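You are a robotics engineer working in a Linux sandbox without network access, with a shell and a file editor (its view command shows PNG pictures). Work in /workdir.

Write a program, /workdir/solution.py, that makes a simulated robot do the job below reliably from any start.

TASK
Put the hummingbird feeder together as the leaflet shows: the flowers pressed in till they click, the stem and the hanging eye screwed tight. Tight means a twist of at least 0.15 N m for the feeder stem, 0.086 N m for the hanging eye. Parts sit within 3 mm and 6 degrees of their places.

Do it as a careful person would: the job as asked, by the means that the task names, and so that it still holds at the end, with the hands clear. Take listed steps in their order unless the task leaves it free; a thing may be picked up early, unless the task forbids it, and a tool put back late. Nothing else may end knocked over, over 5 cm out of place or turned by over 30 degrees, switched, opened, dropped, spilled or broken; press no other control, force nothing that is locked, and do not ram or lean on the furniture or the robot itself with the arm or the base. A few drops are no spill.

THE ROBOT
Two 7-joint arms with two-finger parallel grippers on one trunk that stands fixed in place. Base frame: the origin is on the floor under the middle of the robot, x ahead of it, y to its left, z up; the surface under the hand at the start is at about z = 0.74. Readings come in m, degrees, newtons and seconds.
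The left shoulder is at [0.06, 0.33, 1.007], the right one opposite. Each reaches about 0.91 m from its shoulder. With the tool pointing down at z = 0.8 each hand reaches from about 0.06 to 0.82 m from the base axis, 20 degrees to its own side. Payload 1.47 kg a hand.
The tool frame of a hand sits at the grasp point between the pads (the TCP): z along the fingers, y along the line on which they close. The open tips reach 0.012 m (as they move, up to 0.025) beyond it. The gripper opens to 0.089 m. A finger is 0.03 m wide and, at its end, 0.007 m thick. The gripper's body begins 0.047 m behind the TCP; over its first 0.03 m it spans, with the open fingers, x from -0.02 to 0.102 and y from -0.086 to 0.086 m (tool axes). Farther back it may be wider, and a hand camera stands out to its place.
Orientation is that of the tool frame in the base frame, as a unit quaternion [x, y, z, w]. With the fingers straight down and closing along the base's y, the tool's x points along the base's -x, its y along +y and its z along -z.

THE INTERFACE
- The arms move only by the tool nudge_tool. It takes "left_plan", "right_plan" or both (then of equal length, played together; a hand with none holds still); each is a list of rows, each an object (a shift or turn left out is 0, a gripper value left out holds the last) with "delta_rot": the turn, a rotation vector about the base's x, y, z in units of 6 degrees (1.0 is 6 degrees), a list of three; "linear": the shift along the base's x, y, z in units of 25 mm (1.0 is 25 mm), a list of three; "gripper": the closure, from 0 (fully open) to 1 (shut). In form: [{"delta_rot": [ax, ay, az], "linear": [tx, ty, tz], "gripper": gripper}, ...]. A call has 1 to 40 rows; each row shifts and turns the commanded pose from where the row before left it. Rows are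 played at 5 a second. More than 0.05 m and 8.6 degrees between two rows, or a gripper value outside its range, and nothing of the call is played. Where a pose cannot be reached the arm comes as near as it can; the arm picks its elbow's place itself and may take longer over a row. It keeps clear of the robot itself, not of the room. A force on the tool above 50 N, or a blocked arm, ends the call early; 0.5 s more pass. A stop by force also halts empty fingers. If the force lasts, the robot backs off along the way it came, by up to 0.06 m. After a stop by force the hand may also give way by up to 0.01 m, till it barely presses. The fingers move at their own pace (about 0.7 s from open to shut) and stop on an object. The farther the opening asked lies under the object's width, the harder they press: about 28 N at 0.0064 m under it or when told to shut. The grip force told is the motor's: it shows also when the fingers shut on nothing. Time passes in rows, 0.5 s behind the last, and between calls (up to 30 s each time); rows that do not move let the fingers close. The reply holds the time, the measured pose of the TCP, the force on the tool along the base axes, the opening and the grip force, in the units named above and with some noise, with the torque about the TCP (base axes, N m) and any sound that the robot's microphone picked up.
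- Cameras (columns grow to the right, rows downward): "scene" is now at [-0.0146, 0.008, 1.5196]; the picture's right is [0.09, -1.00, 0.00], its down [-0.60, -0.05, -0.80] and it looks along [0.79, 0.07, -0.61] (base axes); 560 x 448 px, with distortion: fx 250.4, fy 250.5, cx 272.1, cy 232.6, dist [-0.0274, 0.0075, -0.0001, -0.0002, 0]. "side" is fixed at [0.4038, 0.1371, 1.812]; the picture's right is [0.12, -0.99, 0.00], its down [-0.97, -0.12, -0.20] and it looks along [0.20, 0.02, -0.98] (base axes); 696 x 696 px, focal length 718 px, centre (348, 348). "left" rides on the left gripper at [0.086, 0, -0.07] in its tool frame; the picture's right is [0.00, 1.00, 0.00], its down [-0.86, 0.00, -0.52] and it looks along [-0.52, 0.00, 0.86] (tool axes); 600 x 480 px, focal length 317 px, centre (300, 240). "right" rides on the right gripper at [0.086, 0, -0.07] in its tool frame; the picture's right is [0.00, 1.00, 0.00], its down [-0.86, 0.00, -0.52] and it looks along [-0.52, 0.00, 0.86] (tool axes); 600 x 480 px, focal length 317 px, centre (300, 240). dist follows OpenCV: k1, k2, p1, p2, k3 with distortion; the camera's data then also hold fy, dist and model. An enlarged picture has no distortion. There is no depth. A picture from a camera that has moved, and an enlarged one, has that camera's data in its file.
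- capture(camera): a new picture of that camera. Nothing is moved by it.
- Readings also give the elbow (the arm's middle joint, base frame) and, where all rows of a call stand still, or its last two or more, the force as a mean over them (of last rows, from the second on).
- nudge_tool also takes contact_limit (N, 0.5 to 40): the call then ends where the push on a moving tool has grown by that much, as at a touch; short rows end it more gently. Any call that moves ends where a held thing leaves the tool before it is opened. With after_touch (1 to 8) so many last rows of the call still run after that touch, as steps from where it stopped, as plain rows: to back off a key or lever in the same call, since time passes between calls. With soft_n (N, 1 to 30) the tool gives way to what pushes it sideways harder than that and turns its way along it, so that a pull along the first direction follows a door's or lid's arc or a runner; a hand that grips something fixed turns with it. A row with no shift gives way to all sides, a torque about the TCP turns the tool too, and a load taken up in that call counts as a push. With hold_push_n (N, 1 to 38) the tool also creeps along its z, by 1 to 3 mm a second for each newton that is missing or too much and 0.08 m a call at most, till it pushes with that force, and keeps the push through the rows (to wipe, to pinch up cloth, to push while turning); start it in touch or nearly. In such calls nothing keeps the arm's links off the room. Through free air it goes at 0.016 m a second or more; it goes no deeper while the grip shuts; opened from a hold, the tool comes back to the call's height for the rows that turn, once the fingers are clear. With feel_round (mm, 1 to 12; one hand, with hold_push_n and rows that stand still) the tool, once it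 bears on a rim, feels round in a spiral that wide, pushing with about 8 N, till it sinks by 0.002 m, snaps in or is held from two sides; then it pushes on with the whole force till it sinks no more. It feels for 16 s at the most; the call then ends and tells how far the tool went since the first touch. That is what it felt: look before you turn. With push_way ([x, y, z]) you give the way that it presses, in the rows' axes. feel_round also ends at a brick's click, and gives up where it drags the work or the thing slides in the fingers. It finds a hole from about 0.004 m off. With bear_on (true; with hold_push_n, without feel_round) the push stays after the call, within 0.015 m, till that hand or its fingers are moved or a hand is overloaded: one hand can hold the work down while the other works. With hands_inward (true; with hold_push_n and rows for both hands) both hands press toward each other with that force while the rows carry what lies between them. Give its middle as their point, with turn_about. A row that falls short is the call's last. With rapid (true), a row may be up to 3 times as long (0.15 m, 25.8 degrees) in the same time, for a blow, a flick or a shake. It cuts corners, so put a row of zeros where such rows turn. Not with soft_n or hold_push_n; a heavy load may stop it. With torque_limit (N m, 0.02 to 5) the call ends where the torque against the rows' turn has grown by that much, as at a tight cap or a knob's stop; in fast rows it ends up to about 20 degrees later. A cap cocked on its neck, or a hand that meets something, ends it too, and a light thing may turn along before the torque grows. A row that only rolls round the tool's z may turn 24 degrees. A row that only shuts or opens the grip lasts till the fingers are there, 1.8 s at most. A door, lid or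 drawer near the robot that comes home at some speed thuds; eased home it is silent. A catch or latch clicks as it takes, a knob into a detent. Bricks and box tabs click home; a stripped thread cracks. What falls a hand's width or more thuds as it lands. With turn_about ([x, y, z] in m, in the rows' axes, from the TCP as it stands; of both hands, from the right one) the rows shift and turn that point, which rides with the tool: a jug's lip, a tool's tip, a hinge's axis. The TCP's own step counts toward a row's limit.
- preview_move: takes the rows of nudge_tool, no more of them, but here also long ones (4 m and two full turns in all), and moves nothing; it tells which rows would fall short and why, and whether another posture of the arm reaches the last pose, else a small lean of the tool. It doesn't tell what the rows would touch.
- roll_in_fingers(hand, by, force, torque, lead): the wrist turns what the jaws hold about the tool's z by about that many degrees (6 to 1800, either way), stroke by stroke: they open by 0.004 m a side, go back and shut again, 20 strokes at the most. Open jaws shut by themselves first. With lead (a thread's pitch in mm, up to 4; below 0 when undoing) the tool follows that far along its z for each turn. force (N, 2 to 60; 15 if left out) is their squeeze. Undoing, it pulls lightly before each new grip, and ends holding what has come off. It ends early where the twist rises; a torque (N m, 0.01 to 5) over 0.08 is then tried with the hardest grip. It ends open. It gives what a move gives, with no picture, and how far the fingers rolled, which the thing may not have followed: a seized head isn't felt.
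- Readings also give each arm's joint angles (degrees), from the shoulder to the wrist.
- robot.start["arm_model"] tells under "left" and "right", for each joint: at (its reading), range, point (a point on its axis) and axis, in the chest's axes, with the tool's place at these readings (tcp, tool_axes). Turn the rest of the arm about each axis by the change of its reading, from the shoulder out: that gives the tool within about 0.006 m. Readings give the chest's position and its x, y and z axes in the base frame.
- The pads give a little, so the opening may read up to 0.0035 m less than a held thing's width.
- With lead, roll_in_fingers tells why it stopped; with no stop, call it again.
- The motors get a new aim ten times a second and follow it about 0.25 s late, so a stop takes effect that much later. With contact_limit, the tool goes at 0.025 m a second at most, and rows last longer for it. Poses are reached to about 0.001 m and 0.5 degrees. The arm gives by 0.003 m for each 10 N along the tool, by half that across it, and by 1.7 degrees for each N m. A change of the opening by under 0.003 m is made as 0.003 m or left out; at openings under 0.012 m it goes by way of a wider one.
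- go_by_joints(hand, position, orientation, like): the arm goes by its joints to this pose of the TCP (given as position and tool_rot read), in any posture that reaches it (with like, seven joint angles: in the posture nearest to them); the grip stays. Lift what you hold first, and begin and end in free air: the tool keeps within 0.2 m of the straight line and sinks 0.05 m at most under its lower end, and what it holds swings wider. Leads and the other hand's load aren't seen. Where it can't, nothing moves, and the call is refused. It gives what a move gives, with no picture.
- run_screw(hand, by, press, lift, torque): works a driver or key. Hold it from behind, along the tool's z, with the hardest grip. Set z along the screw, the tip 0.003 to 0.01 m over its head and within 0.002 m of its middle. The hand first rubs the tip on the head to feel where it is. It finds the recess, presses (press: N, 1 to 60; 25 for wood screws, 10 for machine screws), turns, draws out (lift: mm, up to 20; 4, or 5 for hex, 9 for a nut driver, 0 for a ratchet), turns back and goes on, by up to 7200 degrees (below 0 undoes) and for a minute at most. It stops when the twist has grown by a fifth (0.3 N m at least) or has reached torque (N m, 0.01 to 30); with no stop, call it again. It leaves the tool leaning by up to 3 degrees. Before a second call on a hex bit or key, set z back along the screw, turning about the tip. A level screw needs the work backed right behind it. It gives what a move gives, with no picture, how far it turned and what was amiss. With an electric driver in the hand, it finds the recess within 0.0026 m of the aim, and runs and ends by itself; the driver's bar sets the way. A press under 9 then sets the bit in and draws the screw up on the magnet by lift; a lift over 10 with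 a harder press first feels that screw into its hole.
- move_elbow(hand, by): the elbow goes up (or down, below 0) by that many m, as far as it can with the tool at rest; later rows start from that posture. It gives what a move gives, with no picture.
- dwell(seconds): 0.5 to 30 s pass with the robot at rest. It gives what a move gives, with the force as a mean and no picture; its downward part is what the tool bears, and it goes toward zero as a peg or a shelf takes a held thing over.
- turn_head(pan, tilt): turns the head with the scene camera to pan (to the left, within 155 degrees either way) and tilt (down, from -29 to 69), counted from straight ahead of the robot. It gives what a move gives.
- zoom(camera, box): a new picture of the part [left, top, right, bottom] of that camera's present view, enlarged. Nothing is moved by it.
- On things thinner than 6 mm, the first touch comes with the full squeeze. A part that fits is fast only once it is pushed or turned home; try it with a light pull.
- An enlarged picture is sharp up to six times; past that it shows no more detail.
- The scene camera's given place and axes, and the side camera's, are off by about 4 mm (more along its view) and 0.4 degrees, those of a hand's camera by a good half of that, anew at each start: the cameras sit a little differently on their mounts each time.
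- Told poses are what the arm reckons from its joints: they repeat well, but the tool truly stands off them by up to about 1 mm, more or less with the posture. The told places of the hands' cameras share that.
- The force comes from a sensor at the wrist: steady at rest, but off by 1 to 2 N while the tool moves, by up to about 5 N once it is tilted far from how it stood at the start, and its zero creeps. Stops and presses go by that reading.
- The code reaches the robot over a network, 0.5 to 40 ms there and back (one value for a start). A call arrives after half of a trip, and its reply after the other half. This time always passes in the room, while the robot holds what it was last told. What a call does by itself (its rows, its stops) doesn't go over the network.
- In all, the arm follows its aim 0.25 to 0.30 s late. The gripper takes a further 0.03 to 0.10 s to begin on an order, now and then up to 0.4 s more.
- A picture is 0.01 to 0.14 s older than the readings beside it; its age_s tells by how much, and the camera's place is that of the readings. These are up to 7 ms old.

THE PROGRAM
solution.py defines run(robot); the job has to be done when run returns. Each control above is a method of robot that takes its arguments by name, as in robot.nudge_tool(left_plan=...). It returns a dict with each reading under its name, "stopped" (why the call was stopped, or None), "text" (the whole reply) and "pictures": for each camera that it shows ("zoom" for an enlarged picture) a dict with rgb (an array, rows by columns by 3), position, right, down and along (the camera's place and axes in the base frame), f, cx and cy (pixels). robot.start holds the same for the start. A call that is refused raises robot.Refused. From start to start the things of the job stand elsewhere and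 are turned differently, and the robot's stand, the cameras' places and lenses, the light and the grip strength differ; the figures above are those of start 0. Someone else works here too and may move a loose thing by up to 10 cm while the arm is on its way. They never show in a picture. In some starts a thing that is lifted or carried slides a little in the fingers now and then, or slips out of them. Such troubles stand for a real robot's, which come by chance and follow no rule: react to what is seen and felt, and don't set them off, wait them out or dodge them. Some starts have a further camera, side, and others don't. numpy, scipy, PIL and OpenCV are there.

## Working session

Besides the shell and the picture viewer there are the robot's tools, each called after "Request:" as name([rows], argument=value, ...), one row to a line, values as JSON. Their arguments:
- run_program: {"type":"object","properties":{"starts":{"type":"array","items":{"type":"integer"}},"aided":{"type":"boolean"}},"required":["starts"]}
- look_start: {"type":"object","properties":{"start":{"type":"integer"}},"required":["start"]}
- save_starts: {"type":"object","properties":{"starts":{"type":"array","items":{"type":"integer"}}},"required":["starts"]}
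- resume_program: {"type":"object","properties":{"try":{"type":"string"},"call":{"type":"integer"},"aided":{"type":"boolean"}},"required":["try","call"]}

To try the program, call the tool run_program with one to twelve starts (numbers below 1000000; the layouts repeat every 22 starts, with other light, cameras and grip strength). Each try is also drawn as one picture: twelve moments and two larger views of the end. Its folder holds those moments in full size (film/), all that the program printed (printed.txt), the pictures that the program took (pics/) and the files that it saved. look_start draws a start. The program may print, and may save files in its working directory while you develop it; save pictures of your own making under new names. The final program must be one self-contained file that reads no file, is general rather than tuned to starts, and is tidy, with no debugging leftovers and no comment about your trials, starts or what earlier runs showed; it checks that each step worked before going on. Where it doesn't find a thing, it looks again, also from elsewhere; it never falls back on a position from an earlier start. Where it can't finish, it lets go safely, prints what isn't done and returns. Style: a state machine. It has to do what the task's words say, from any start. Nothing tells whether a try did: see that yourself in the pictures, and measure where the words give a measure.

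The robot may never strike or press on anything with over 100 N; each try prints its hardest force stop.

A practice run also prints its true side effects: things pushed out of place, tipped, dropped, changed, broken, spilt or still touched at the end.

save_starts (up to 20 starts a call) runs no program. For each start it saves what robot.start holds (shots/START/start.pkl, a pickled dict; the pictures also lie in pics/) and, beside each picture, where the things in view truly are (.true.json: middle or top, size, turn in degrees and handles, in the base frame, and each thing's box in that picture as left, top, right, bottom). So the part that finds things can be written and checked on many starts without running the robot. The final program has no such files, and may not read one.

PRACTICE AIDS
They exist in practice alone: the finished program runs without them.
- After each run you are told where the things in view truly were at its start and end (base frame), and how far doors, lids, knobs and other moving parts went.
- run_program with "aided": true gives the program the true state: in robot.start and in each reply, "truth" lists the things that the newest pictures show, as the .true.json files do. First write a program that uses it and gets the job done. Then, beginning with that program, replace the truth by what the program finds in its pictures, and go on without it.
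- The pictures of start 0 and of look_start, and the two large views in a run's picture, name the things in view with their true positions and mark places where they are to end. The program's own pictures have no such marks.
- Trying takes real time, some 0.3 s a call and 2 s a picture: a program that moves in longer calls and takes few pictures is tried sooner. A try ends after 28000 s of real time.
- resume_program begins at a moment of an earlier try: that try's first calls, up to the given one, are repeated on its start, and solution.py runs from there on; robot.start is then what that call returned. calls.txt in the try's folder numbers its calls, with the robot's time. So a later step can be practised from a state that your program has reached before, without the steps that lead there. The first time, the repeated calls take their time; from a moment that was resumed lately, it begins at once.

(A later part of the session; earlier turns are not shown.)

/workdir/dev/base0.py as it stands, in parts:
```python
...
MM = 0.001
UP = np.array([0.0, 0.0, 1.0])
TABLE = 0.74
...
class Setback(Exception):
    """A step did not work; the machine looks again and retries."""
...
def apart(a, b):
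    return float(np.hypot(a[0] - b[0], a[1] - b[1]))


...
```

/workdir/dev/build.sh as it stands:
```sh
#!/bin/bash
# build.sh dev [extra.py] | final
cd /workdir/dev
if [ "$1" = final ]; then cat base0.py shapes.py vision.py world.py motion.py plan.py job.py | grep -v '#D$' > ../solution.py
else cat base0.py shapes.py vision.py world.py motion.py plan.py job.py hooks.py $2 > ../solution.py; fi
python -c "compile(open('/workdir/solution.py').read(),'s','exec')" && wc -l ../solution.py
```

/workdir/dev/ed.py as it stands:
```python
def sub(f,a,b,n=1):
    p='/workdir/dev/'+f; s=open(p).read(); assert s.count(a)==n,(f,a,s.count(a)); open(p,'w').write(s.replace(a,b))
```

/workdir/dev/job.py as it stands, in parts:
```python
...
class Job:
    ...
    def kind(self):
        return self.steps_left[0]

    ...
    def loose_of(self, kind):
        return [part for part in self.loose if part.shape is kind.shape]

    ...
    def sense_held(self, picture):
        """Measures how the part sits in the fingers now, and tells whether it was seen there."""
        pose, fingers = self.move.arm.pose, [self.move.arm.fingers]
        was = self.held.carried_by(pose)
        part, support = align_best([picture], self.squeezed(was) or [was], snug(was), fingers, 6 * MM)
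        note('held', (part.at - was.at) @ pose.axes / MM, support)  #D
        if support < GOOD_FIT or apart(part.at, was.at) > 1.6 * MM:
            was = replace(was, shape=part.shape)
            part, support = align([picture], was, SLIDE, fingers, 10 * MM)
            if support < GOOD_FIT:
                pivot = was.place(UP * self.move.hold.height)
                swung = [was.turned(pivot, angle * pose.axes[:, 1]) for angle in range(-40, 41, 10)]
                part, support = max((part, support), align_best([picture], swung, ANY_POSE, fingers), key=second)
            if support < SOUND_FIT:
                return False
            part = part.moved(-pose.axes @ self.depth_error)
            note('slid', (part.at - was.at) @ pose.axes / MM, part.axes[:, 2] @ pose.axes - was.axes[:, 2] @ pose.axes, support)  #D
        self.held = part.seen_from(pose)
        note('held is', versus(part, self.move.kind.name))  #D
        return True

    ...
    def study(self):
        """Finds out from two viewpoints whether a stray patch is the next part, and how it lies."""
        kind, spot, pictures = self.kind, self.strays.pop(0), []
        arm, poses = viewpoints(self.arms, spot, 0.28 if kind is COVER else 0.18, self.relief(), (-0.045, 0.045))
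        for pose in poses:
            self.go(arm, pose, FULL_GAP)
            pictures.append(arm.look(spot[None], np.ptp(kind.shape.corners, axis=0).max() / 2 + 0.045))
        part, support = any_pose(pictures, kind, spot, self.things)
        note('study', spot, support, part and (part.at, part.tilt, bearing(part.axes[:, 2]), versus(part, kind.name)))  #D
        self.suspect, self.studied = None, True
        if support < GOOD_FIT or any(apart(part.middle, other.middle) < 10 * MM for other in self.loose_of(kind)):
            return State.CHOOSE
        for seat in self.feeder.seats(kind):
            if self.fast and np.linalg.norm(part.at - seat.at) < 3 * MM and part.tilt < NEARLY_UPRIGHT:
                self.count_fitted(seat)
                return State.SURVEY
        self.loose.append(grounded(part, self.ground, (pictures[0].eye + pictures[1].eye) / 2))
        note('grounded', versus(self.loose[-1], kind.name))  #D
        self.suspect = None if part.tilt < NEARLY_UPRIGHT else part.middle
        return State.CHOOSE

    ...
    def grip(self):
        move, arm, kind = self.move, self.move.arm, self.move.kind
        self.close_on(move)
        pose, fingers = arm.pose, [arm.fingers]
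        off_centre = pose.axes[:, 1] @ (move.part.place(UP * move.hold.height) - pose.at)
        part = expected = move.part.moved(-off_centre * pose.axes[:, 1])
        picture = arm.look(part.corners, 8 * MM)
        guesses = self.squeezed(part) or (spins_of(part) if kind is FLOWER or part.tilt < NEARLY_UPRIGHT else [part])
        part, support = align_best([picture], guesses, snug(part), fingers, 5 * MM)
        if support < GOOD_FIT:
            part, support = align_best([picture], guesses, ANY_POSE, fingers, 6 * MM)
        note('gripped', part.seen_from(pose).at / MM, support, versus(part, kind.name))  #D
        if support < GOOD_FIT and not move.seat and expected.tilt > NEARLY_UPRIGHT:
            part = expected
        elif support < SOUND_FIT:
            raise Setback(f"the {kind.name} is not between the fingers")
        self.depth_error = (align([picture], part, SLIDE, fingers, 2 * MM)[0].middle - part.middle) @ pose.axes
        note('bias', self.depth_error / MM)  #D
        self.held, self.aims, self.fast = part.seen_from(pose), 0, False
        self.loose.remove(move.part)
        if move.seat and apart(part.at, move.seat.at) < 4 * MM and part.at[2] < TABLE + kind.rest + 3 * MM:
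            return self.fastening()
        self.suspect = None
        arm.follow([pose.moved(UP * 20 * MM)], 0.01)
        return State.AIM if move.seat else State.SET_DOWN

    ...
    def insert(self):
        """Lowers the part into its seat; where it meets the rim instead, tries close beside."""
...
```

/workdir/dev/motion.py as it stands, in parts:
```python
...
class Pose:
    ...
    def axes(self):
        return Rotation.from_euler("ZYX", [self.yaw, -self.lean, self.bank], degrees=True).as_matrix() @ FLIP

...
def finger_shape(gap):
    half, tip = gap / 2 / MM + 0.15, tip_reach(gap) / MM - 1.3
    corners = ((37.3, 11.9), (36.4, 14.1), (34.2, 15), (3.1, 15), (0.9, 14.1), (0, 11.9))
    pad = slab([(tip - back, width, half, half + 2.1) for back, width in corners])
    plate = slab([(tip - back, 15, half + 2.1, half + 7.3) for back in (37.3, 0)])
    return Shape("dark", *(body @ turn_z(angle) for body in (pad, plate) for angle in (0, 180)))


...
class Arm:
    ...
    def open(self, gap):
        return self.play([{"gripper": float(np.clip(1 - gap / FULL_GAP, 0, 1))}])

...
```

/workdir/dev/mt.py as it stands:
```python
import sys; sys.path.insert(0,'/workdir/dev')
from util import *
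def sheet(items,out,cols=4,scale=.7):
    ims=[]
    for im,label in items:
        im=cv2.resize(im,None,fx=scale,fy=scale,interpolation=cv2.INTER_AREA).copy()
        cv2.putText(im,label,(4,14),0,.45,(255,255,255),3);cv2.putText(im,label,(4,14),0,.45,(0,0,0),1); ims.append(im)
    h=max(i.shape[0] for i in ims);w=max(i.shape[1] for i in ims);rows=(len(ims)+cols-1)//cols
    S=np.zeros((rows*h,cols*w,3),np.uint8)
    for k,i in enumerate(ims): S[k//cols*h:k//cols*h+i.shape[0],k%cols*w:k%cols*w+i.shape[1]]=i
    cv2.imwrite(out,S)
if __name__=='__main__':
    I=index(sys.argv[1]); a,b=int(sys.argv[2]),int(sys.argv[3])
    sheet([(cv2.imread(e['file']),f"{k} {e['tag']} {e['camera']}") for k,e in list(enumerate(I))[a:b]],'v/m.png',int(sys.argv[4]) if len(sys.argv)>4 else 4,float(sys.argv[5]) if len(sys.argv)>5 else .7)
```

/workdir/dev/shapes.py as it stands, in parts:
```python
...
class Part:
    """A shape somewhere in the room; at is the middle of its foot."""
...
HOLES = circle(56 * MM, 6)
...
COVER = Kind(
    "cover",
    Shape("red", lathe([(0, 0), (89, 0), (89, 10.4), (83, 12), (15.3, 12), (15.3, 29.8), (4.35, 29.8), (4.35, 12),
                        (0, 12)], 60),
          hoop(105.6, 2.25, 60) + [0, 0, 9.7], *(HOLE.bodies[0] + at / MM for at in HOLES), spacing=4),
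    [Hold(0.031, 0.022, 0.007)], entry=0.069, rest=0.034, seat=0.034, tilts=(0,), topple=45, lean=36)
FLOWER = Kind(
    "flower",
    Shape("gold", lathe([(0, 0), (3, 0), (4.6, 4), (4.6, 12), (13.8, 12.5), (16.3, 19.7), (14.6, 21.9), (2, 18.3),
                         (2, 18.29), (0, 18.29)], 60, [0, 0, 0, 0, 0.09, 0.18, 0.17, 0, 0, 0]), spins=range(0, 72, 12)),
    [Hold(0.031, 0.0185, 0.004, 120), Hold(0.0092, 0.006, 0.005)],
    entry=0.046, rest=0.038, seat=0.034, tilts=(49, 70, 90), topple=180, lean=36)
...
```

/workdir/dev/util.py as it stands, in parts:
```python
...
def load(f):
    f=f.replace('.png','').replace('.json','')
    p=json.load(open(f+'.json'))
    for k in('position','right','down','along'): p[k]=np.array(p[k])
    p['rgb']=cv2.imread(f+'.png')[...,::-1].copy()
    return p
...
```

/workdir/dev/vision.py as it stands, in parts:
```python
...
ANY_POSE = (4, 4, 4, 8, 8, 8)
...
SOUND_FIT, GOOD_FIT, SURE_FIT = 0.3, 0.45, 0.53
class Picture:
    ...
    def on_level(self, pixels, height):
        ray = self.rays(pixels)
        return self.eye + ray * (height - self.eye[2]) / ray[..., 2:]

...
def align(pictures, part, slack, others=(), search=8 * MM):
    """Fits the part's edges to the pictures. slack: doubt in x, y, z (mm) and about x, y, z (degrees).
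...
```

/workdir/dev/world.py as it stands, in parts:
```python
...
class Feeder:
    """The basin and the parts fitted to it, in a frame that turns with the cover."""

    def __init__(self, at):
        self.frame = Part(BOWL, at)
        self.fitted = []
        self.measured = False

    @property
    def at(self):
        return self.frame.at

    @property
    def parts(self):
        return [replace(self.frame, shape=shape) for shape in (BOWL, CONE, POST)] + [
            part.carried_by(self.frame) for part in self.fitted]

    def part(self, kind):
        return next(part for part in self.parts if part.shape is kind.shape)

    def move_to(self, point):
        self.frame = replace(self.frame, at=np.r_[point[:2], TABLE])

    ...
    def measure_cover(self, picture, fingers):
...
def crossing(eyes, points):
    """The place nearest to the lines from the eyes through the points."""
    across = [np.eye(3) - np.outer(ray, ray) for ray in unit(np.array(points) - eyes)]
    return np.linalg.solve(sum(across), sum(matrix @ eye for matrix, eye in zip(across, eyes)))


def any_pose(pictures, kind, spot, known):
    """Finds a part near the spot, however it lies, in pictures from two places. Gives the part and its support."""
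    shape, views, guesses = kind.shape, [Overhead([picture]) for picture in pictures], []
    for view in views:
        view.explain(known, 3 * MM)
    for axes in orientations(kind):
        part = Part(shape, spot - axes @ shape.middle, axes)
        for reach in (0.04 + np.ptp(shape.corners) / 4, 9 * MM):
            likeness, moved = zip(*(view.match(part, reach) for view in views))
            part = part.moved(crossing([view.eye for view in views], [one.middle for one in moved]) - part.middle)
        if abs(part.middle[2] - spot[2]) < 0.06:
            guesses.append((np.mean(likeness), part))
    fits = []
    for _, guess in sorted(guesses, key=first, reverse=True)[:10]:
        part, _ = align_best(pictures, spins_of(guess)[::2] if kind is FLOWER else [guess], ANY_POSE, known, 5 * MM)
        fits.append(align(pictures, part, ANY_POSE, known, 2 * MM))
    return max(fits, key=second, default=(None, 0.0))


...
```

View /workdir/v/m.png

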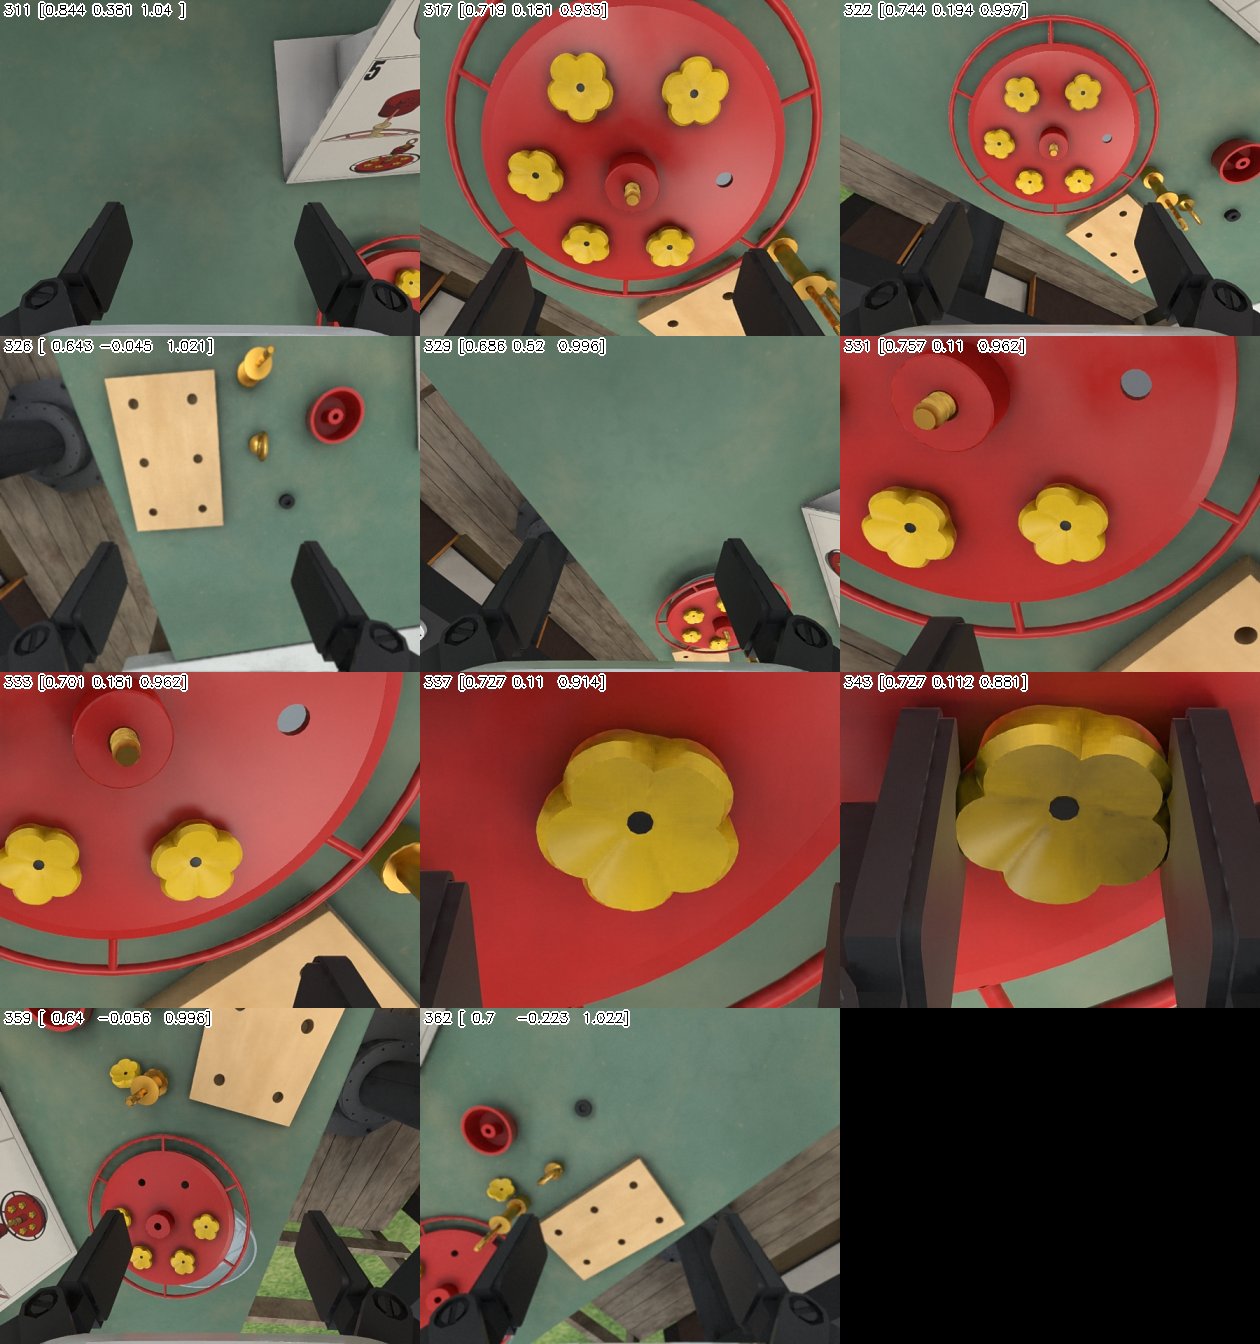

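```bash
cd /workdir; cat dev/hooks.py; cat dev/drop.py; ls runs | cut -c1-3 | uniq -c | tr '\n' ' '; ls runs/*/log.pkl | wc -l; df -h /workdir | tail -1
```

```text
import pickle, sys, time, traceback
np.set_printoptions(precision=4,suppress=True,linewidth=250)
class Logged:
    me=None
    def __init__(s, robot):
        s._r = robot; s.start = dict(robot.start); s.Refused = robot.Refused; s.log = []; s.n = 0; s.truth=[]; s.t=0; s.tag=None; Logged.me=s
    def __getattr__(s, name):
        def f(**k):
            fr = sys._getframe(1); st = []
            while fr and len(st) < 8: st.append(fr.f_code.co_name); fr = fr.f_back
            r = getattr(s._r, name)(**k); s.n += 1; s.t=r.get('t',s.t)
            if r.get('truth'): s.truth=r['truth']
            e = {a: b for a, b in r.items() if a != 'pictures'}
            e.update(call=name, args=k, stack=st, n=s.n, tag=s.tag)
            s.log.append(e)
            return r
        return f
    def save(s): pickle.dump(s.log, open('log.pkl', 'wb'))
def fmt(x):
    if isinstance(x,(float,np.floating)): return f'{x:.3f}' if abs(x)<2 else f'{x:.1f}'
    if isinstance(x,np.ndarray): return '['+' '.join(f'{v:.4f}' if .4<np.abs(x).max()<1.1 and x.size==3 and .7<x[2]<1.1 else f'{v:.2f}' if np.abs(x).max()>.1 else f'{v:.3f}' for v in x.ravel())+']'
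    if isinstance(x,Pose): return f'<{fmt(x.at)} y{x.yaw:.0f} l{x.lean:.0f}>'
    if isinstance(x,(list,tuple)): return '('+' '.join(fmt(v) for v in x)+')'
    return str(x)
def note(*a):
    L=Logged.me
    if len(a)==1 and a[0].isupper(): L.tag=a[0]; print(f'{a[0]} n={L.n} t={L.t:.0f}')
    else: print('    ',*[fmt(x) for x in a])
def versus(part,name):
    ts=[t for t in Logged.me.truth if t['name'].endswith(name.split()[-1])]
    if not ts: return ''
    c=part.corners; mid=(c.min(0)+c.max(0))/2
    t=min(ts,key=lambda t:apart(t['centre'],mid)); ref=part.at if part.tilt<4 else mid
    return f"vs[{(ref[0]-t['centre'][0])*1e3:.1f} {(ref[1]-t['centre'][1])*1e3:.1f} {(c[:,2].min()-t['foot_top_z'][0])*1e3:.1f} tilt {part.tilt:.0f}/{t['tilt']}]"
def experiment(r): Job(r).run()
def run(robot):
    r=Logged(robot)
    try: experiment(r)
    except SystemExit: pass
    except Exception: print(traceback.format_exc())
    finally: r.save()
    print(' '*2500)
FITS=[]
_align=align; _look=Arm.look
def describe(p):
    for n,s in [(k.name,k.shape) for k in STEPS]+[('BOWL',BOWL),('CONE',CONE),('POST',POST),('HOLE',HOLE),('ROD',ROD)]:
        if p.shape is s: return (n,p.at,p.axes)
    return ((p.shape.tint,p.shape.bodies),p.at,p.axes)
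def align(pictures,part,slack,others=(),search=8*MM):
    out=_align(pictures,part,slack,others,search)
    if Logged.me.tag!='STUDY':
        fr=sys._getframe(1)
        while fr.f_code.co_name in('<genexpr>','align_best'): fr=fr.f_back
        FITS.append(dict(n=[p.n for p in pictures],eye=[p.eye for p in pictures],part=describe(part),out=describe(out[0]),q=out[1],slack=slack,search=search,others=[describe(o) for o in others],tag=Logged.me.tag,by=fr.f_code.co_name))
    return out
def look(s,*a):
    p=_look(s,*a); p.n=Logged.me.n; return p
Arm.look=look
_save=Logged.save
Logged.save=lambda s:(_save(s),pickle.dump(FITS,open('fits.pkl','wb')))

SNAPS={}
_survey=Job.survey
def survey(j):
    L=Logged.me; f=j.feeder
    SNAPS[L.n]=dict(feeder=f and (f.frame.at,f.frame.axes,[describe(p) for p in f.fitted],f.measured),head=j.head.offset.copy(),cams=[a.camera_offset for a in j.arms])
    return _survey(j)
Job.survey=survey
_save2=Logged.save
def save(s):
    _save2(s); st={k:v for k,v in s.start.items() if k not in('pictures','truth','text')}
    st['pictures']={c:dict(p,rgb=p['rgb'].shape) for c,p in s.start['pictures'].items()}
    pickle.dump((st,SNAPS),open('snaps.pkl','wb'))
Logged.save=save
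def restored(r,blob):
    import base64
    st,sn=pickle.loads(base64.b64decode(blob)); now={k:v for k,v in r.start.items() if k!='pictures'}
    for p in st['pictures'].values(): p['rgb']=np.zeros(p['rgb'],np.uint8)
    r.start=st; j=Job(r); j.arms[0].readings.update({k:v for k,v in r.log[0].items() if k.startswith(('left_','right_'))})
    j.head.offset=sn['head']
    for a,c in zip(j.arms,sn['cams']): a.camera_offset=c
    if sn['feeder']:
        at,axes,fitted,measured=sn['feeder']; j.feeder=Feeder(at); j.feeder.frame.axes=axes; j.feeder.measured=measured
        j.feeder.fitted=[Part(next(k.shape for k in STEPS if k.name==n),a,x) for n,a,x in fitted]
    j.ground=np.full(GRID.shape[:2],TABLE+.11,np.float32)
    return j

# practice only: lets parts go in mid carry, to test the recovery
RATES=dict(cover=.6,flower=.25,stem=.7,moat=.8,seal=.8,eye=.8)
DROPS={}
_follow=Arm.follow
def follow(s,poses,step=.02,**o):
    fr=sys._getframe(1); load=fr.f_locals.get('load') if fr.f_code.co_name=='travel' else None
    if load is not None and not o:
        j=sys._getframe(2).f_locals['self']; L=Logged.me
        if 'rng' not in DROPS: DROPS['rng']=np.random.default_rng(SEED+int(abs(sum(L.start['left_joint angles'])*10+L.start['right_position'][0]*1e4)))
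        rng=DROPS['rng']; name=j.move.kind.name.split()[-1]; key=len(j.feeder.fitted) if j.feeder else 0
        if key not in DROPS and rng.random()<RATES[name] and apart(s.at,poses[-1].at)>.03:
            DROPS[key]=1; rows=s.rows_through(poses,step,7.5); k=int(rng.integers(min(3,len(rows)),min(len(rows),13)+1))
            rows=rows[:k]; rows[-1]['gripper']=float(1-(s.gap+.012)/FULL_GAP)
            s.play(rows+[row(),row()]); s.open(0)
            note('DROP',name,s.at,s.pose.lean)
            raise Setback('test drop')
    return _follow(s,poses,step,**o)
Arm.follow=follow
_rec=Job.survey
def survey2(j):
    m=j.move; out=_rec(j); L=Logged.me
    if m and DROPS.get(len(j.feeder.fitted))==1:
        DROPS[len(j.feeder.fitted)]=2
        note('LANDED',[(t['centre'],t['tilt']) for t in L.truth if t['name'].endswith(m.kind.name.split()[-1]) and not (m.kind is FLOWER and t['tilt']<3 and round(t['centre'][2],3) in (.757,.785))],'feeder',j.feeder.at)
    return out
Job.survey=survey2
SEED=4
      1 003       1 004       1 005       1 006       1 007       1 008       1 009       1 010       1 011       4 012       8 013      12 014       1 015       2 016       2 017       2 018       2 019       2 020       1 021       1 022       1 023       4 024       6 025       6 026       1 027       1 028      12 029       1 030       1 031       1 032       1 033      10 034       1 035       1 036       1 037       1 038       1 039      10 040       1 041      11 042       1 046      11 047      11 048      11 049 109
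/dev/vda        252G  6.1G   76G   8% /
```

```bash
cd /workdir; grep -c "left the tool" runs/04[2-9]*/printed.txt | grep -v ':0' ; grep -h "left the tool" runs/04[2-9]*/printed.txt | cut -c1-70 | head -50; cat runs/048_start306/printed.txt | head -8
```

```text
runs/042_start101/printed.txt:1
runs/042_start103/printed.txt:1
runs/042_start105/printed.txt:1
runs/047_start200/printed.txt:2
runs/047_start225/printed.txt:1
runs/048_start305/printed.txt:1
runs/048_start306/printed.txt:2
runs/049_start312/printed.txt:2
runs/049_start317/printed.txt:2
runs/049_start318/printed.txt:1
runs/049_start320/printed.txt:1
Setback in AIM: stopped in row 8 (left hand): the held thing left the 
Setback in GRIP: stopped in row 3 (left hand): the held thing left the
Setback in AIM: stopped in row 5 (left hand): the held thing left the 
Setback in AIM: stopped in row 4 (left hand): the held thing left the 
Setback in AIM: stopped in row 18 (left hand): the held thing left the
Setback in SET_DOWN: stopped in row 8 (right hand): the held thing lef
Setback in AIM: stopped in row 5 (left hand): the held thing left the 
Setback in GRIP: stopped in row 3 (left hand): the held thing left the
Setback in AIM: stopped in row 9 (left hand): the held thing left the 
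Setback in SET_DOWN: stopped in row 5 (left hand): the held thing left
Setback in GRIP: stopped in row 3 (left hand): the held thing left the
Setback in AIM: stopped in row 3 (left hand): the held thing left the 
Setback in AIM: stopped in row 8 (right hand): the held thing left the
Setback in SET_DOWN: stopped in row 5 (left hand): the held thing left
Setback in AIM: stopped in row 10 (left hand): the held thing left the
Setback in GRIP: stopped in row 3 (left hand): the held thing left the tool; the commanded pose is now the measured one
Setback in AIM: stopped in row 9 (left hand): the held thing left the tool; the commanded pose is now the measured one
Setback in SEARCH: the flower is nowhere to be seen
Setback in SEARCH: the flower is nowhere to be seen
Setback in SEARCH: the flower is nowhere to be seen
Setback in SEARCH: the flower is nowhere to be seen
Setback in SEARCH: the flower is nowhere to be seen
Setback in SEARCH: the flower is nowhere to be seen
```

```bash
cd /workdir; awk '$2>160 && $2<203' runs/049_start320/calls.txt | awk '{printf "%s:%s:%s ",$1,$2,substr($4,1,4)}'; echo; python - <<'E'
import pickle,glob,numpy as np
np.set_printoptions(precision=3,suppress=True,linewidth=200)
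for f in sorted(glob.glob('runs/*/log.pkl')):
    try: L=pickle.load(open(f,'rb'))
    except Exception as e: continue
    for i,e in enumerate(L):
        if e.get('stopped') and 'left the tool' in e['stopped']:
            side='left' if 'left_plan' in e['args'] else 'right'
            before=next((x['truth'] for x in L[i-1::-1] if x.get('truth')),None)
            p=np.array(e[side+'_position'])
            if not before: print(f,'no truth',p,e.get('tag')); continue
            g=next((x for x in L[i-1::-1] if x.get('truth')))
            gp=np.array(g.get(side+'_position',p))
            thing=min(before,key=lambda t:np.linalg.norm(np.array(t['centre'])-gp))
            after=[x['truth'] for x in L[i:i+14] if x.get('truth') and len(x['truth'])>6]
            c=[t for t in (after[-1] if after else []) if t['name']==thing['name'] and not (t['name'].endswith('flower') and t['tilt']<3 and round(t['centre'][2],3) in (.757,.785))]
            print(f[5:-8],e.get('tag'),thing['name'][-6:],'hand',p,'->',[(np.array(t['centre']),t['tilt'],round(float(np.hypot(*(np.array(t['centre'])-p)[:2])),3)) for t in c][:2],e.get('heard'))
E
```

```text
112:160.1:nudg 113:161.1:nudg 114:162.0:nudg 115:164.0:nudg 116:164.9:nudg 117:164.9:zoom 118:166.2:nudg 119:171.4:nudg 120:172.9:nudg 121:172.9:zoom 122:174.4:nudg 123:175.3:nudg 124:176.3:nudg 125:177.3:nudg 126:178.2:nudg 127:179.2:nudg 128:181.4:nudg 129:183.6:nudg 130:185.8:nudg 131:186.7:nudg 132:187.7:nudg 133:188.8:nudg 134:188.8:zoom 135:189.1:zoom 136:194.0:nudg 137:194.0:zoom 138:194.0:zoom 139:195.3:prev 140:196.3:nudg 141:202.2:nudg 142:202.2:zoom 
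012_start1 None  cover hand [0.633 0.433 0.86 ] -> [(array([0.629, 0.435, 0.755]), 0, 0.004)] None
013_start9 None flower hand [0.643 0.017 0.84 ] -> [(array([ 0.643, -0.026,  0.767]), 49, 0.043)] None
019_start1 AIM flower hand [0.631 0.044 0.875] -> [(array([0.593, 0.062, 0.751]), 180, 0.043)] None
024_start3 AIM t moat hand [ 0.778 -0.103  0.885] -> [(array([ 0.778, -0.107,  0.753]), 0, 0.004)] None
024_start9 AIM flower hand [ 0.579 -0.091  0.876] -> [(array([ 0.585, -0.068,  0.011]), 180, 0.024)] None
025_start16 AIM flower hand [ 0.562 -0.029  0.855] -> [(array([0.545, 0.041, 0.751]), 180, 0.072)] None
025_start16 AIM flower hand [ 0.554 -0.096  0.854] -> [(array([ 0.592, -0.144,  0.769]), 180, 0.061)] None
025_start16 AIM ng eye hand [0.648 0.045 0.926] -> [(array([0.617, 0.009, 0.748]), 104, 0.048)] None
026_start10 GRIP  cover hand [0.704 0.259 0.838] -> [(array([0.705, 0.251, 0.791]), 24, 0.008)] None
026_start13 SET_DOWN r stem hand [0.67  0.059 0.855] -> [(array([0.697, 0.014, 0.752]), 90, 0.052)] None
026_start7 AIM flower hand [ 0.626 -0.053  0.857] -> [(array([0.627, 0.012, 0.751]), 180, 0.065), (array([ 0.55 , -0.032,  0.751]), 180, 0.079)] None
029_start45 SET_DOWN r stem hand [ 0.742 -0.041  0.852] -> [(array([0.834, 0.047, 0.752]), 90, 0.127)] None
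029_start49 SET_DOWN r stem hand [0.811 0.19  0.834] -> [(array([0.898, 0.071, 0.791]), 0, 0.147)] None
029_start51 GRIP t seal hand [0.545 0.025 0.786] -> [(array([0.567, 0.013, 0.744]), 180, 0.025)] None
029_start54 AIM  cover hand [0.707 0.32  0.87 ] -> [(array([0.705, 0.366, 0.755]), 0, 0.046)] None
034_start46 GRIP flower hand [0.525 0.056 0.792] -> [(array([0.547, 0.042, 0.749]), 49, 0.026)] None
034_start46 SET_DOWN r stem hand [ 0.722 -0.005  0.843] -> [(array([ 0.782, -0.018,  0.791]), 0, 0.062)] None
034_start51 SET_DOWN ng eye hand [ 0.776 -0.087  0.818] -> [(array([ 0.796, -0.063,  0.748]), 104, 0.032)] None
040_start32 GRIP r stem hand [0.801 0.052 0.834] -> [(array([0.806, 0.051, 0.791]), 0, 0.005)] None
040_start36 AIM t moat hand [0.68  0.055 0.877] -> [(array([0.641, 0.062, 0.753]), 0, 0.04)] None
047_start200 AIM flower hand [ 0.608 -0.118  0.855] -> [(array([ 0.627, -0.13 ,  0.767]), 49, 0.022)] None
047_start200 AIM flower hand [0.663 0.074 0.859] -> [(array([0.711, 0.074, 0.751]), 180, 0.048)] None
047_start225 SET_DOWN ng eye hand [ 0.634 -0.123  0.816] -> [(array([ 0.717, -0.228,  0.764]), 0, 0.134)] None
```

```bash
cd /workdir; cat dev/ed.py dev/dv.py; python - <<'E'
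import sys; sys.path.insert(0,'dev')
from ed import sub
sub('world.py','''    """Finds a part near the spot, however it lies, in pictures from two places. Gives the part and its support."""
''','''    """Finds a part near the spot, however it lies, in pictures from two places; the known parts do not count.

    Gives the part and its support.
    """
''')
sub('world.py','''        fits.append(align(pictures, part, ANY_POSE, known, 2 * MM))
''','''        part, support = align(pictures, part, ANY_POSE, known, 2 * MM)
        if all(np.linalg.norm(part.middle - other.middle) > 10 * MM for other in known if other.shape is shape):
            fits.append((part, support))
''')
sub('job.py','''        if support < GOOD_FIT or any(apart(part.middle, other.middle) < 10 * MM for other in self.loose_of(kind)):
''','''        if support < GOOD_FIT:
''')
E
grep -n "def any_pose" -A28 dev/world.py; grep -n "def study" -A24 dev/job.py
```

```text
def sub(f,a,b,n=1):
    p='/workdir/dev/'+f; s=open(p).read(); assert s.count(a)==n,(f,a,s.count(a)); open(p,'w').write(s.replace(a,b))
import sys; sys.path.insert(0,'/workdir/dev')
from mt import *
for m in ('base0','shapes','vision','world','motion','plan'): exec(compile(open(f'/workdir/dev/{m}.py').read(),f'dev/{m}.py','exec'))
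np.set_printoptions(precision=2,suppress=True,linewidth=200)
def tool(e,p):
    A=np.c_[p['right'],p['down'],p['along']]
    s,c=np.sin(np.radians(CAMT)),np.cos(np.radians(CAMT))
    T=A@np.array([[0,1,0],[-c,0,-s],[-s,0,c]])
    return np.array(e['rd'][e['camera']+'_position']),T
CAMT=31.15
def draw(P,parts,others=(),im=None,k=1,gamma=1):
    if im is None:
        im=cv2.resize(P.rgb[...,::-1],None,fx=k,fy=k,interpolation=cv2.INTER_CUBIC); im=(255*(im/255.)**gamma).astype(np.uint8)
    for part in parts:
        X,n,o=P.edges(part,[q for q in list(parts)+list(others) if q is not part])
        for u,oo in zip((P.project(X)+.5)*k-.5,o): cv2.circle(im,tuple(np.round(u*8).astype(int)),6,(255,255,0) if oo else (255,0,255),-1,cv2.LINE_AA,3)
    return im
def rect(P,origin,a,b,ar,br,res=12,grid=5,gamma=.6):
    "plane origin + s*a (right) + t*b (up), ranges in mm"
    s=np.arange(ar[0],ar[1],1/res);t=np.arange(br[1],br[0],-1/res)
    X=origin+s[None,:,None]*MM*np.array(a)+t[:,None,None]*MM*np.array(b)
    im=cv2.remap(P.rgb[...,::-1].copy(),P.project(X).astype(np.float32),None,cv2.INTER_CUBIC); im=(255*(im/255.)**gamma).astype(np.uint8); o=im.copy()
    for g in range(-300,300,grid):
        x=int(round((g-ar[0])*res));y=int(round((br[1]-g)*res))
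        cv2.line(o,(x,0),(x,9999),(255,255,255),1);cv2.line(o,(0,y),(9999,y),(255,255,255),1)
        cv2.putText(im,str(g),(x-8,28),0,.35,(255,0,0),1);cv2.putText(im,str(g),(0,y+4),0,.35,(255,0,0),1)
    return cv2.addWeighted(im,.75,o,.25,0)
from scipy.spatial import cKDTree
def residuals(P,part,others,span=0):
    X,n,o=P.edges(part,others); u=P.project(X); step=max(span*P.scale(part.at)/24,.5,P.focal/2000)
    S=P.evidence(part.shape.tint,u,n,o,step); pull=S**2*np.exp(-.5*(TAPS/3)**2)+1e-12
    f=pull@TAPS/pull.sum(1)
    for _ in range(2):
        pull=S**2*np.exp(-.5*((TAPS-f[:,None])/2)**2)+1e-12; f=pull@TAPS/pull.sum(1)
    w=pull.max(1)/(pull.max(1)+.01)/(1+(f/2.5)**2)**2
    return X,n,f,w,step
def tune(build,x,cases,rounds=6,sig=1.,span=0):
    "cases: dict(P,part,slack,others,arg)"
    x=np.array(x,float); x0=x.copy(); sig=np.broadcast_to(sig,x.shape)
    for it in range(rounds):
        H=np.diag(1/sig**2)*10; g=-H@(x-x0); qs=[]; cache={}
        for c in cases:
            key=c.get('arg')
            if key not in cache: cache[key]=(build(x,key),[build(x+1e-4*e,key) for e in np.eye(len(x))])
            sh,ds=cache[key]; P=c['P']
            part,q=align([P],replace(c['part'],shape=sh),c['slack'],c.get('others',()),c.get('search',.006)); c['fit']=part; c['q']=q; qs.append(q)
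            X,n,f,w,step=residuals(P,part,c.get('others',()),span if it<rounds-2 else 0)
            if len(X)<8: continue
            idx=cKDTree(sh.points).query((X-part.at)@part.axes)[1]; u=P.project(X)
            A=np.array([np.sum((P.project(X+(d.points[idx]-sh.points[idx])@part.axes.T*1e3)-u)*n,1)*10/step if len(d.points)==len(sh.points) else 0*f for d in ds]).T
            mv=[MM*a+0*X for a in np.eye(3)]+[np.radians(1)*np.cross(a,X-X.mean(0)) for a in np.eye(3)]
            B=np.array([np.sum((P.project(X+m/10)-u)*n,1)*10/step for m in mv]).T
            w=w*min(1,60/len(w))/2; sl=np.maximum(c['slack'],1e-4)
            K=np.linalg.inv((B.T*w)@B+np.diag(1/sl**2)); AB=(A.T*w)@B
            H+=(A.T*w)@A-AB@K@AB.T; g+=(A.T*w)@f-AB@K@((B.T*w)@f)
        x=x+np.linalg.solve(H,g); print(it,'q %.2f'%np.mean(qs),x)
    print('sd',np.sqrt(np.diag(np.linalg.inv(H))))
    return x
class RArm(Arm):
    def __init__(s,e): s.side=e['camera']; s.readings=e['rd']
def cal(I,side):
    "camera offset from the first finger picture of that side"
    e=next(e for e in I if e['camera']==side); a=RArm(e); P=Picture(load(e['file'])); f=a.fingers; ray=unit(f.middle-P.eye)
    seen,q=align_best([P],[f.moved(ray*MM*k) for k in (0,-4,4)],(4,4,4,0,0,0))
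    return (f.at-seen.at)@f.axes,q
def pic(I,k,off=None):
    e=I[k]; a=RArm(e)
    if off is None: off=cal(I,e['camera'])[0]
    return Picture(load(e['file']),a.pose.axes@off),a
def true_of(e,name):
    return [t for t in e['truth'] if t['name'].endswith(name)]
def undescribe(d):
    S={k.name:k.shape for k in STEPS}; S.update(BOWL=BOWL,CONE=CONE,POST=POST,HOLE=HOLE,ROD=ROD)
    return Part(S[d[0]] if isinstance(d[0],str) else Shape(d[0][0],*d[0][1]),d[1],d[2])
class Fits:
    def __init__(s,d):
        s.d=d; s.I={e['n']:e for e in index(d)}; best={}
        for f in pickle.load(open(d+'/fits.pkl','rb')):
            f['name']=f['part'][0] if isinstance(f['part'][0],str) else 'fingers' if len(f['part'][0][1])==4 else 'seal*'
            k=(f['n'][0],f['name'],f['by'],tuple(f['slack']))
            if k not in best or f['q']>best[k]['q']: best[k]=f
        s.F=list(best.values())
    def case(s,f):
        P=Picture(load(s.I[f['n'][0]]['file'])); P.eye=f['eye'][0]
        return dict(P=P,part=undescribe(f['part']),out=undescribe(f['out']),slack=f['slack'],others=[undescribe(o) for o in f['others']],search=f['search'],e=s.I[f['n'][0]],f=f)
    def show(s,f):
        c=s.case(f); return draw(c['P'],[c['out']],c['others'],gamma=.7),f"{s.d[-9:]} n{f['n'][0]} {f['by']} {f['name']} {f['q']:.2f}"
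244:def any_pose(pictures, kind, spot, known):
245-    """Finds a part near the spot, however it lies, in pictures from two places; the known parts do not count.
246-
247-    Gives the part and its support.
248-    """
249-    shape, views, guesses = kind.shape, [Overhead([picture]) for picture in pictures], []
250-    for view in views:
251-        view.explain(known, 3 * MM)
252-    for axes in orientations(kind):
253-        part = Part(shape, spot - axes @ shape.middle, axes)
254-        for reach in (0.04 + np.ptp(shape.corners) / 4, 9 * MM):
255-            likeness, moved = zip(*(view.match(part, reach) for view in views))
256-            part = part.moved(crossing([view.eye for view in views], [one.middle for one in moved]) - part.middle)
257-        if abs(part.middle[2] - spot[2]) < 0.06:
258-            guesses.append((np.mean(likeness), part))
259-    fits = []
260-    for _, guess in sorted(guesses, key=first, reverse=True)[:10]:
261-        part, _ = align_best(pictures, spins_of(guess)[::2] if kind is FLOWER else [guess], ANY_POSE, known, 5 * MM)
262-        part, support = align(pictures, part, ANY_POSE, known, 2 * MM)
263-        if all(np.linalg.norm(part.middle - other.middle) > 10 * MM for other in known if other.shape is shape):
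264-            fits.append((part, support))
265-    return max(fits, key=second, default=(None, 0.0))
266-
267-
268-def grounded(part, ground, eye):
269-    """A part that seems to rest on the ground, give or take a little, is put exactly on it along the line of sight."""
270-    level, ray = ground[cells(part.middle)], part.middle - eye
271-    if abs(part.corners[:, 2].min() - level) > 4 * MM:
272-        return part
304:    def study(self):
305-        """Finds out from two viewpoints whether a stray patch is the next part, and how it lies."""
306-        kind, spot, pictures = self.kind, self.strays.pop(0), []
307-        arm, poses = viewpoints(self.arms, spot, 0.28 if kind is COVER else 0.18, self.relief(), (-0.045, 0.045))
308-        for pose in poses:
309-            self.go(arm, pose, FULL_GAP)
310-            pictures.append(arm.look(spot[None], np.ptp(kind.shape.corners, axis=0).max() / 2 + 0.045))
311-        part, support = any_pose(pictures, kind, spot, self.things)
312-        note('study', spot, support, part and (part.at, part.tilt, bearing(part.axes[:, 2]), versus(part, kind.name)))  #D
313-        self.suspect, self.studied = None, True
314-        if support < GOOD_FIT:
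315-            return State.CHOOSE
316-        for seat in self.feeder.seats(kind):
317-            if self.fast and np.linalg.norm(part.at - seat.at) < 3 * MM and part.tilt < NEARLY_UPRIGHT:
318-                self.count_fitted(seat)
319-                return State.SURVEY
320-        self.loose.append(grounded(part, self.ground, (pictures[0].eye + pictures[1].eye) / 2))
321-        note('grounded', versus(self.loose[-1], kind.name))  #D
322-        self.suspect = None if part.tilt < NEARLY_UPRIGHT else part.middle
323-        return State.CHOOSE
324-
325-    def draw(self):
326-        """Slides the feeder to where the left hand reaches it better, or away from a part that it hinders."""
327-        kind = next(kind for kind in (MOAT, STEM, COVER) if kind not in self.steps_left)
328-        part, avoid, self.drawn = self.feeder.part(kind), self.hindered and self.hindered.middle, True
```

```bash
cd /workdir; cat > dev/t28.py <<'E'
# the two study pictures of 049_start320, with and without the fitted flowers being known
import sys; sys.path.insert(0,'/workdir/dev')
from dv import *
d='runs/049_start320/pics/'
P=Picture(load(d+'317_zoom.png')); f=Feeder(np.array([.668,.137,TABLE]))
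cover,q=align([P],Part(COVER.shape,f.at+UP*COVER.seat),(8,8,0,0,0,0),[],18*MM); f.move_to(cover.at)
f.fitted=[Part(COVER.shape,UP*COVER.seat)]+[Part(FLOWER.shape,h+UP*FLOWER.seat) for h in HOLES[:5]]
f.measure_cover(P,Part(finger_shape(.088),UP*2)); print(f.at,f.frame.yaw)
pics=[Picture(load(d+f'{n}_zoom.png')) for n in (331,333)]
spot=crossing([p.eye for p in pics],[p.eye+p.axes[:,2] for p in pics]) if 0 else np.mean([p.on_level(p.size/2,.79) for p in pics],axis=0); print('spot',spot)
for name,known in (('fitted known',f.parts),('flowers unknown',f.parts[:4])):
    part,q=any_pose(pics,FLOWER,spot,known); print(name,q,part and (np.round(part.at,3).tolist(),round(part.tilt)))
E
python dev/t28.py; cat dev/sb.py
```

```text
[0.67 0.14 0.74] 9.93145175146804
spot [0.66 0.09 0.79]
fitted known 0.3333333333333333 ([0.597, 0.051, 0.772], 138)
flowers unknown 0.782608695652174 ([0.649, 0.081, 0.77], 2)
# sb.py RUNPREFIX: one line for each step that had trouble
import sys,glob,re
for d in sorted(glob.glob(f'/workdir/runs/{sys.argv[1]}*')):
    print('==',d[14:]); st=''; toks=[]; bad=False; L=open(d+'/printed.txt').read().split('\n'); n0='0'
    def flush(end):
        global toks,bad,n0
        if bad or 'Not' in end: t=' '.join(toks); print(f' n{n0}-{st}',t if len(t)<700 else t[:450]+' ... '+t[-200:],'=>',end)
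        toks=[]; bad=False; n0=st
    for i,l in enumerate(L):
        l=l.strip(); m=re.match(r'([A-Z_]+) n=(\d+)',l)
        if m:
            st=m.group(2)
            if m.group(1) in('DRAW','NUDGE','SEARCH'): toks.append(m.group(1)+'@'+st)
        elif l.startswith('Setback'):
            bad=True
            if 'test drop' not in l: toks.append('!'+('SLIP' if 'left the tool' in l else re.sub(r'\b(the|is|in|it|was|to|on|their)\b ?','',l[11:]).replace(' ','_')[:34])+'@'+st)
        elif l.startswith('LANDED'): toks.append('['+re.sub(r'[()]|0(?=\.)','',l[7:l.index('feeder')]).strip()+']')
        elif l.startswith('DROP'): toks.append('DROP:'+l.split()[1])
        elif l.startswith('study'):
            m=re.search(r'\] ([\d.]+) .*tilt (\d+)/(\d+)',l); toks.append(f's{m.group(1)[1:4]}:{m.group(2)}/{m.group(3)}' if m else 's?')
        elif l.startswith('move'):
            m=re.search(r'(left|right) <.*? l(-?\d+)> <.*> (\w+) ([\d.]+)',l); t=f"{m.group(1)[0]}{m.group(2)}>"+('seat' if m.group(3)=='True' else f'{float(m.group(4)):.0f}')
            if not toks or toks[-1]!=t: toks.append(t)
        elif l.startswith('check') and not L[i+1].startswith('Setback'): flush('ok')
        elif re.match('Not done|The feeder|.*Error',l): flush(l[:60]); print('  ',l[:100]) if 'Not' not in l else 0
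```

```bash
cd /workdir; python - <<'E'
import sys; sys.path.insert(0,'dev')
from ed import sub
sub('world.py','''        if all(np.linalg.norm(part.middle - other.middle) > 10 * MM for other in known if other.shape is shape):
''','''        if not part.is_among(known):
''')
sub('shapes.py','''    @property
    def corners(self):
''','''    def is_among(self, parts):
        return any(part.shape is self.shape and np.linalg.norm(part.middle - self.middle) < 10 * MM for part in parts)

    @property
    def corners(self):
''')
sub('job.py','''            raise Setback(f"the {kind.name} is not between the fingers")
''','''            raise Setback(f"the {kind.name} is not between the fingers")
        if part.is_among(self.feeder.parts):
            raise Setback(f"this {kind.name} is already fitted")
''')
E
python dev/t28.py; sed -i 's/^SEED=.*/SEED=5/' dev/drop.py; dev/build.sh dev drop.py
```

```text
[0.67 0.14 0.74] 9.93145175146804
spot [0.66 0.09 0.79]
fitted known 0.3333333333333333 ([0.597, 0.051, 0.772], 138)
flowers unknown 0.782608695652174 ([0.649, 0.081, 0.77], 2)
1874 ../solution.py
```

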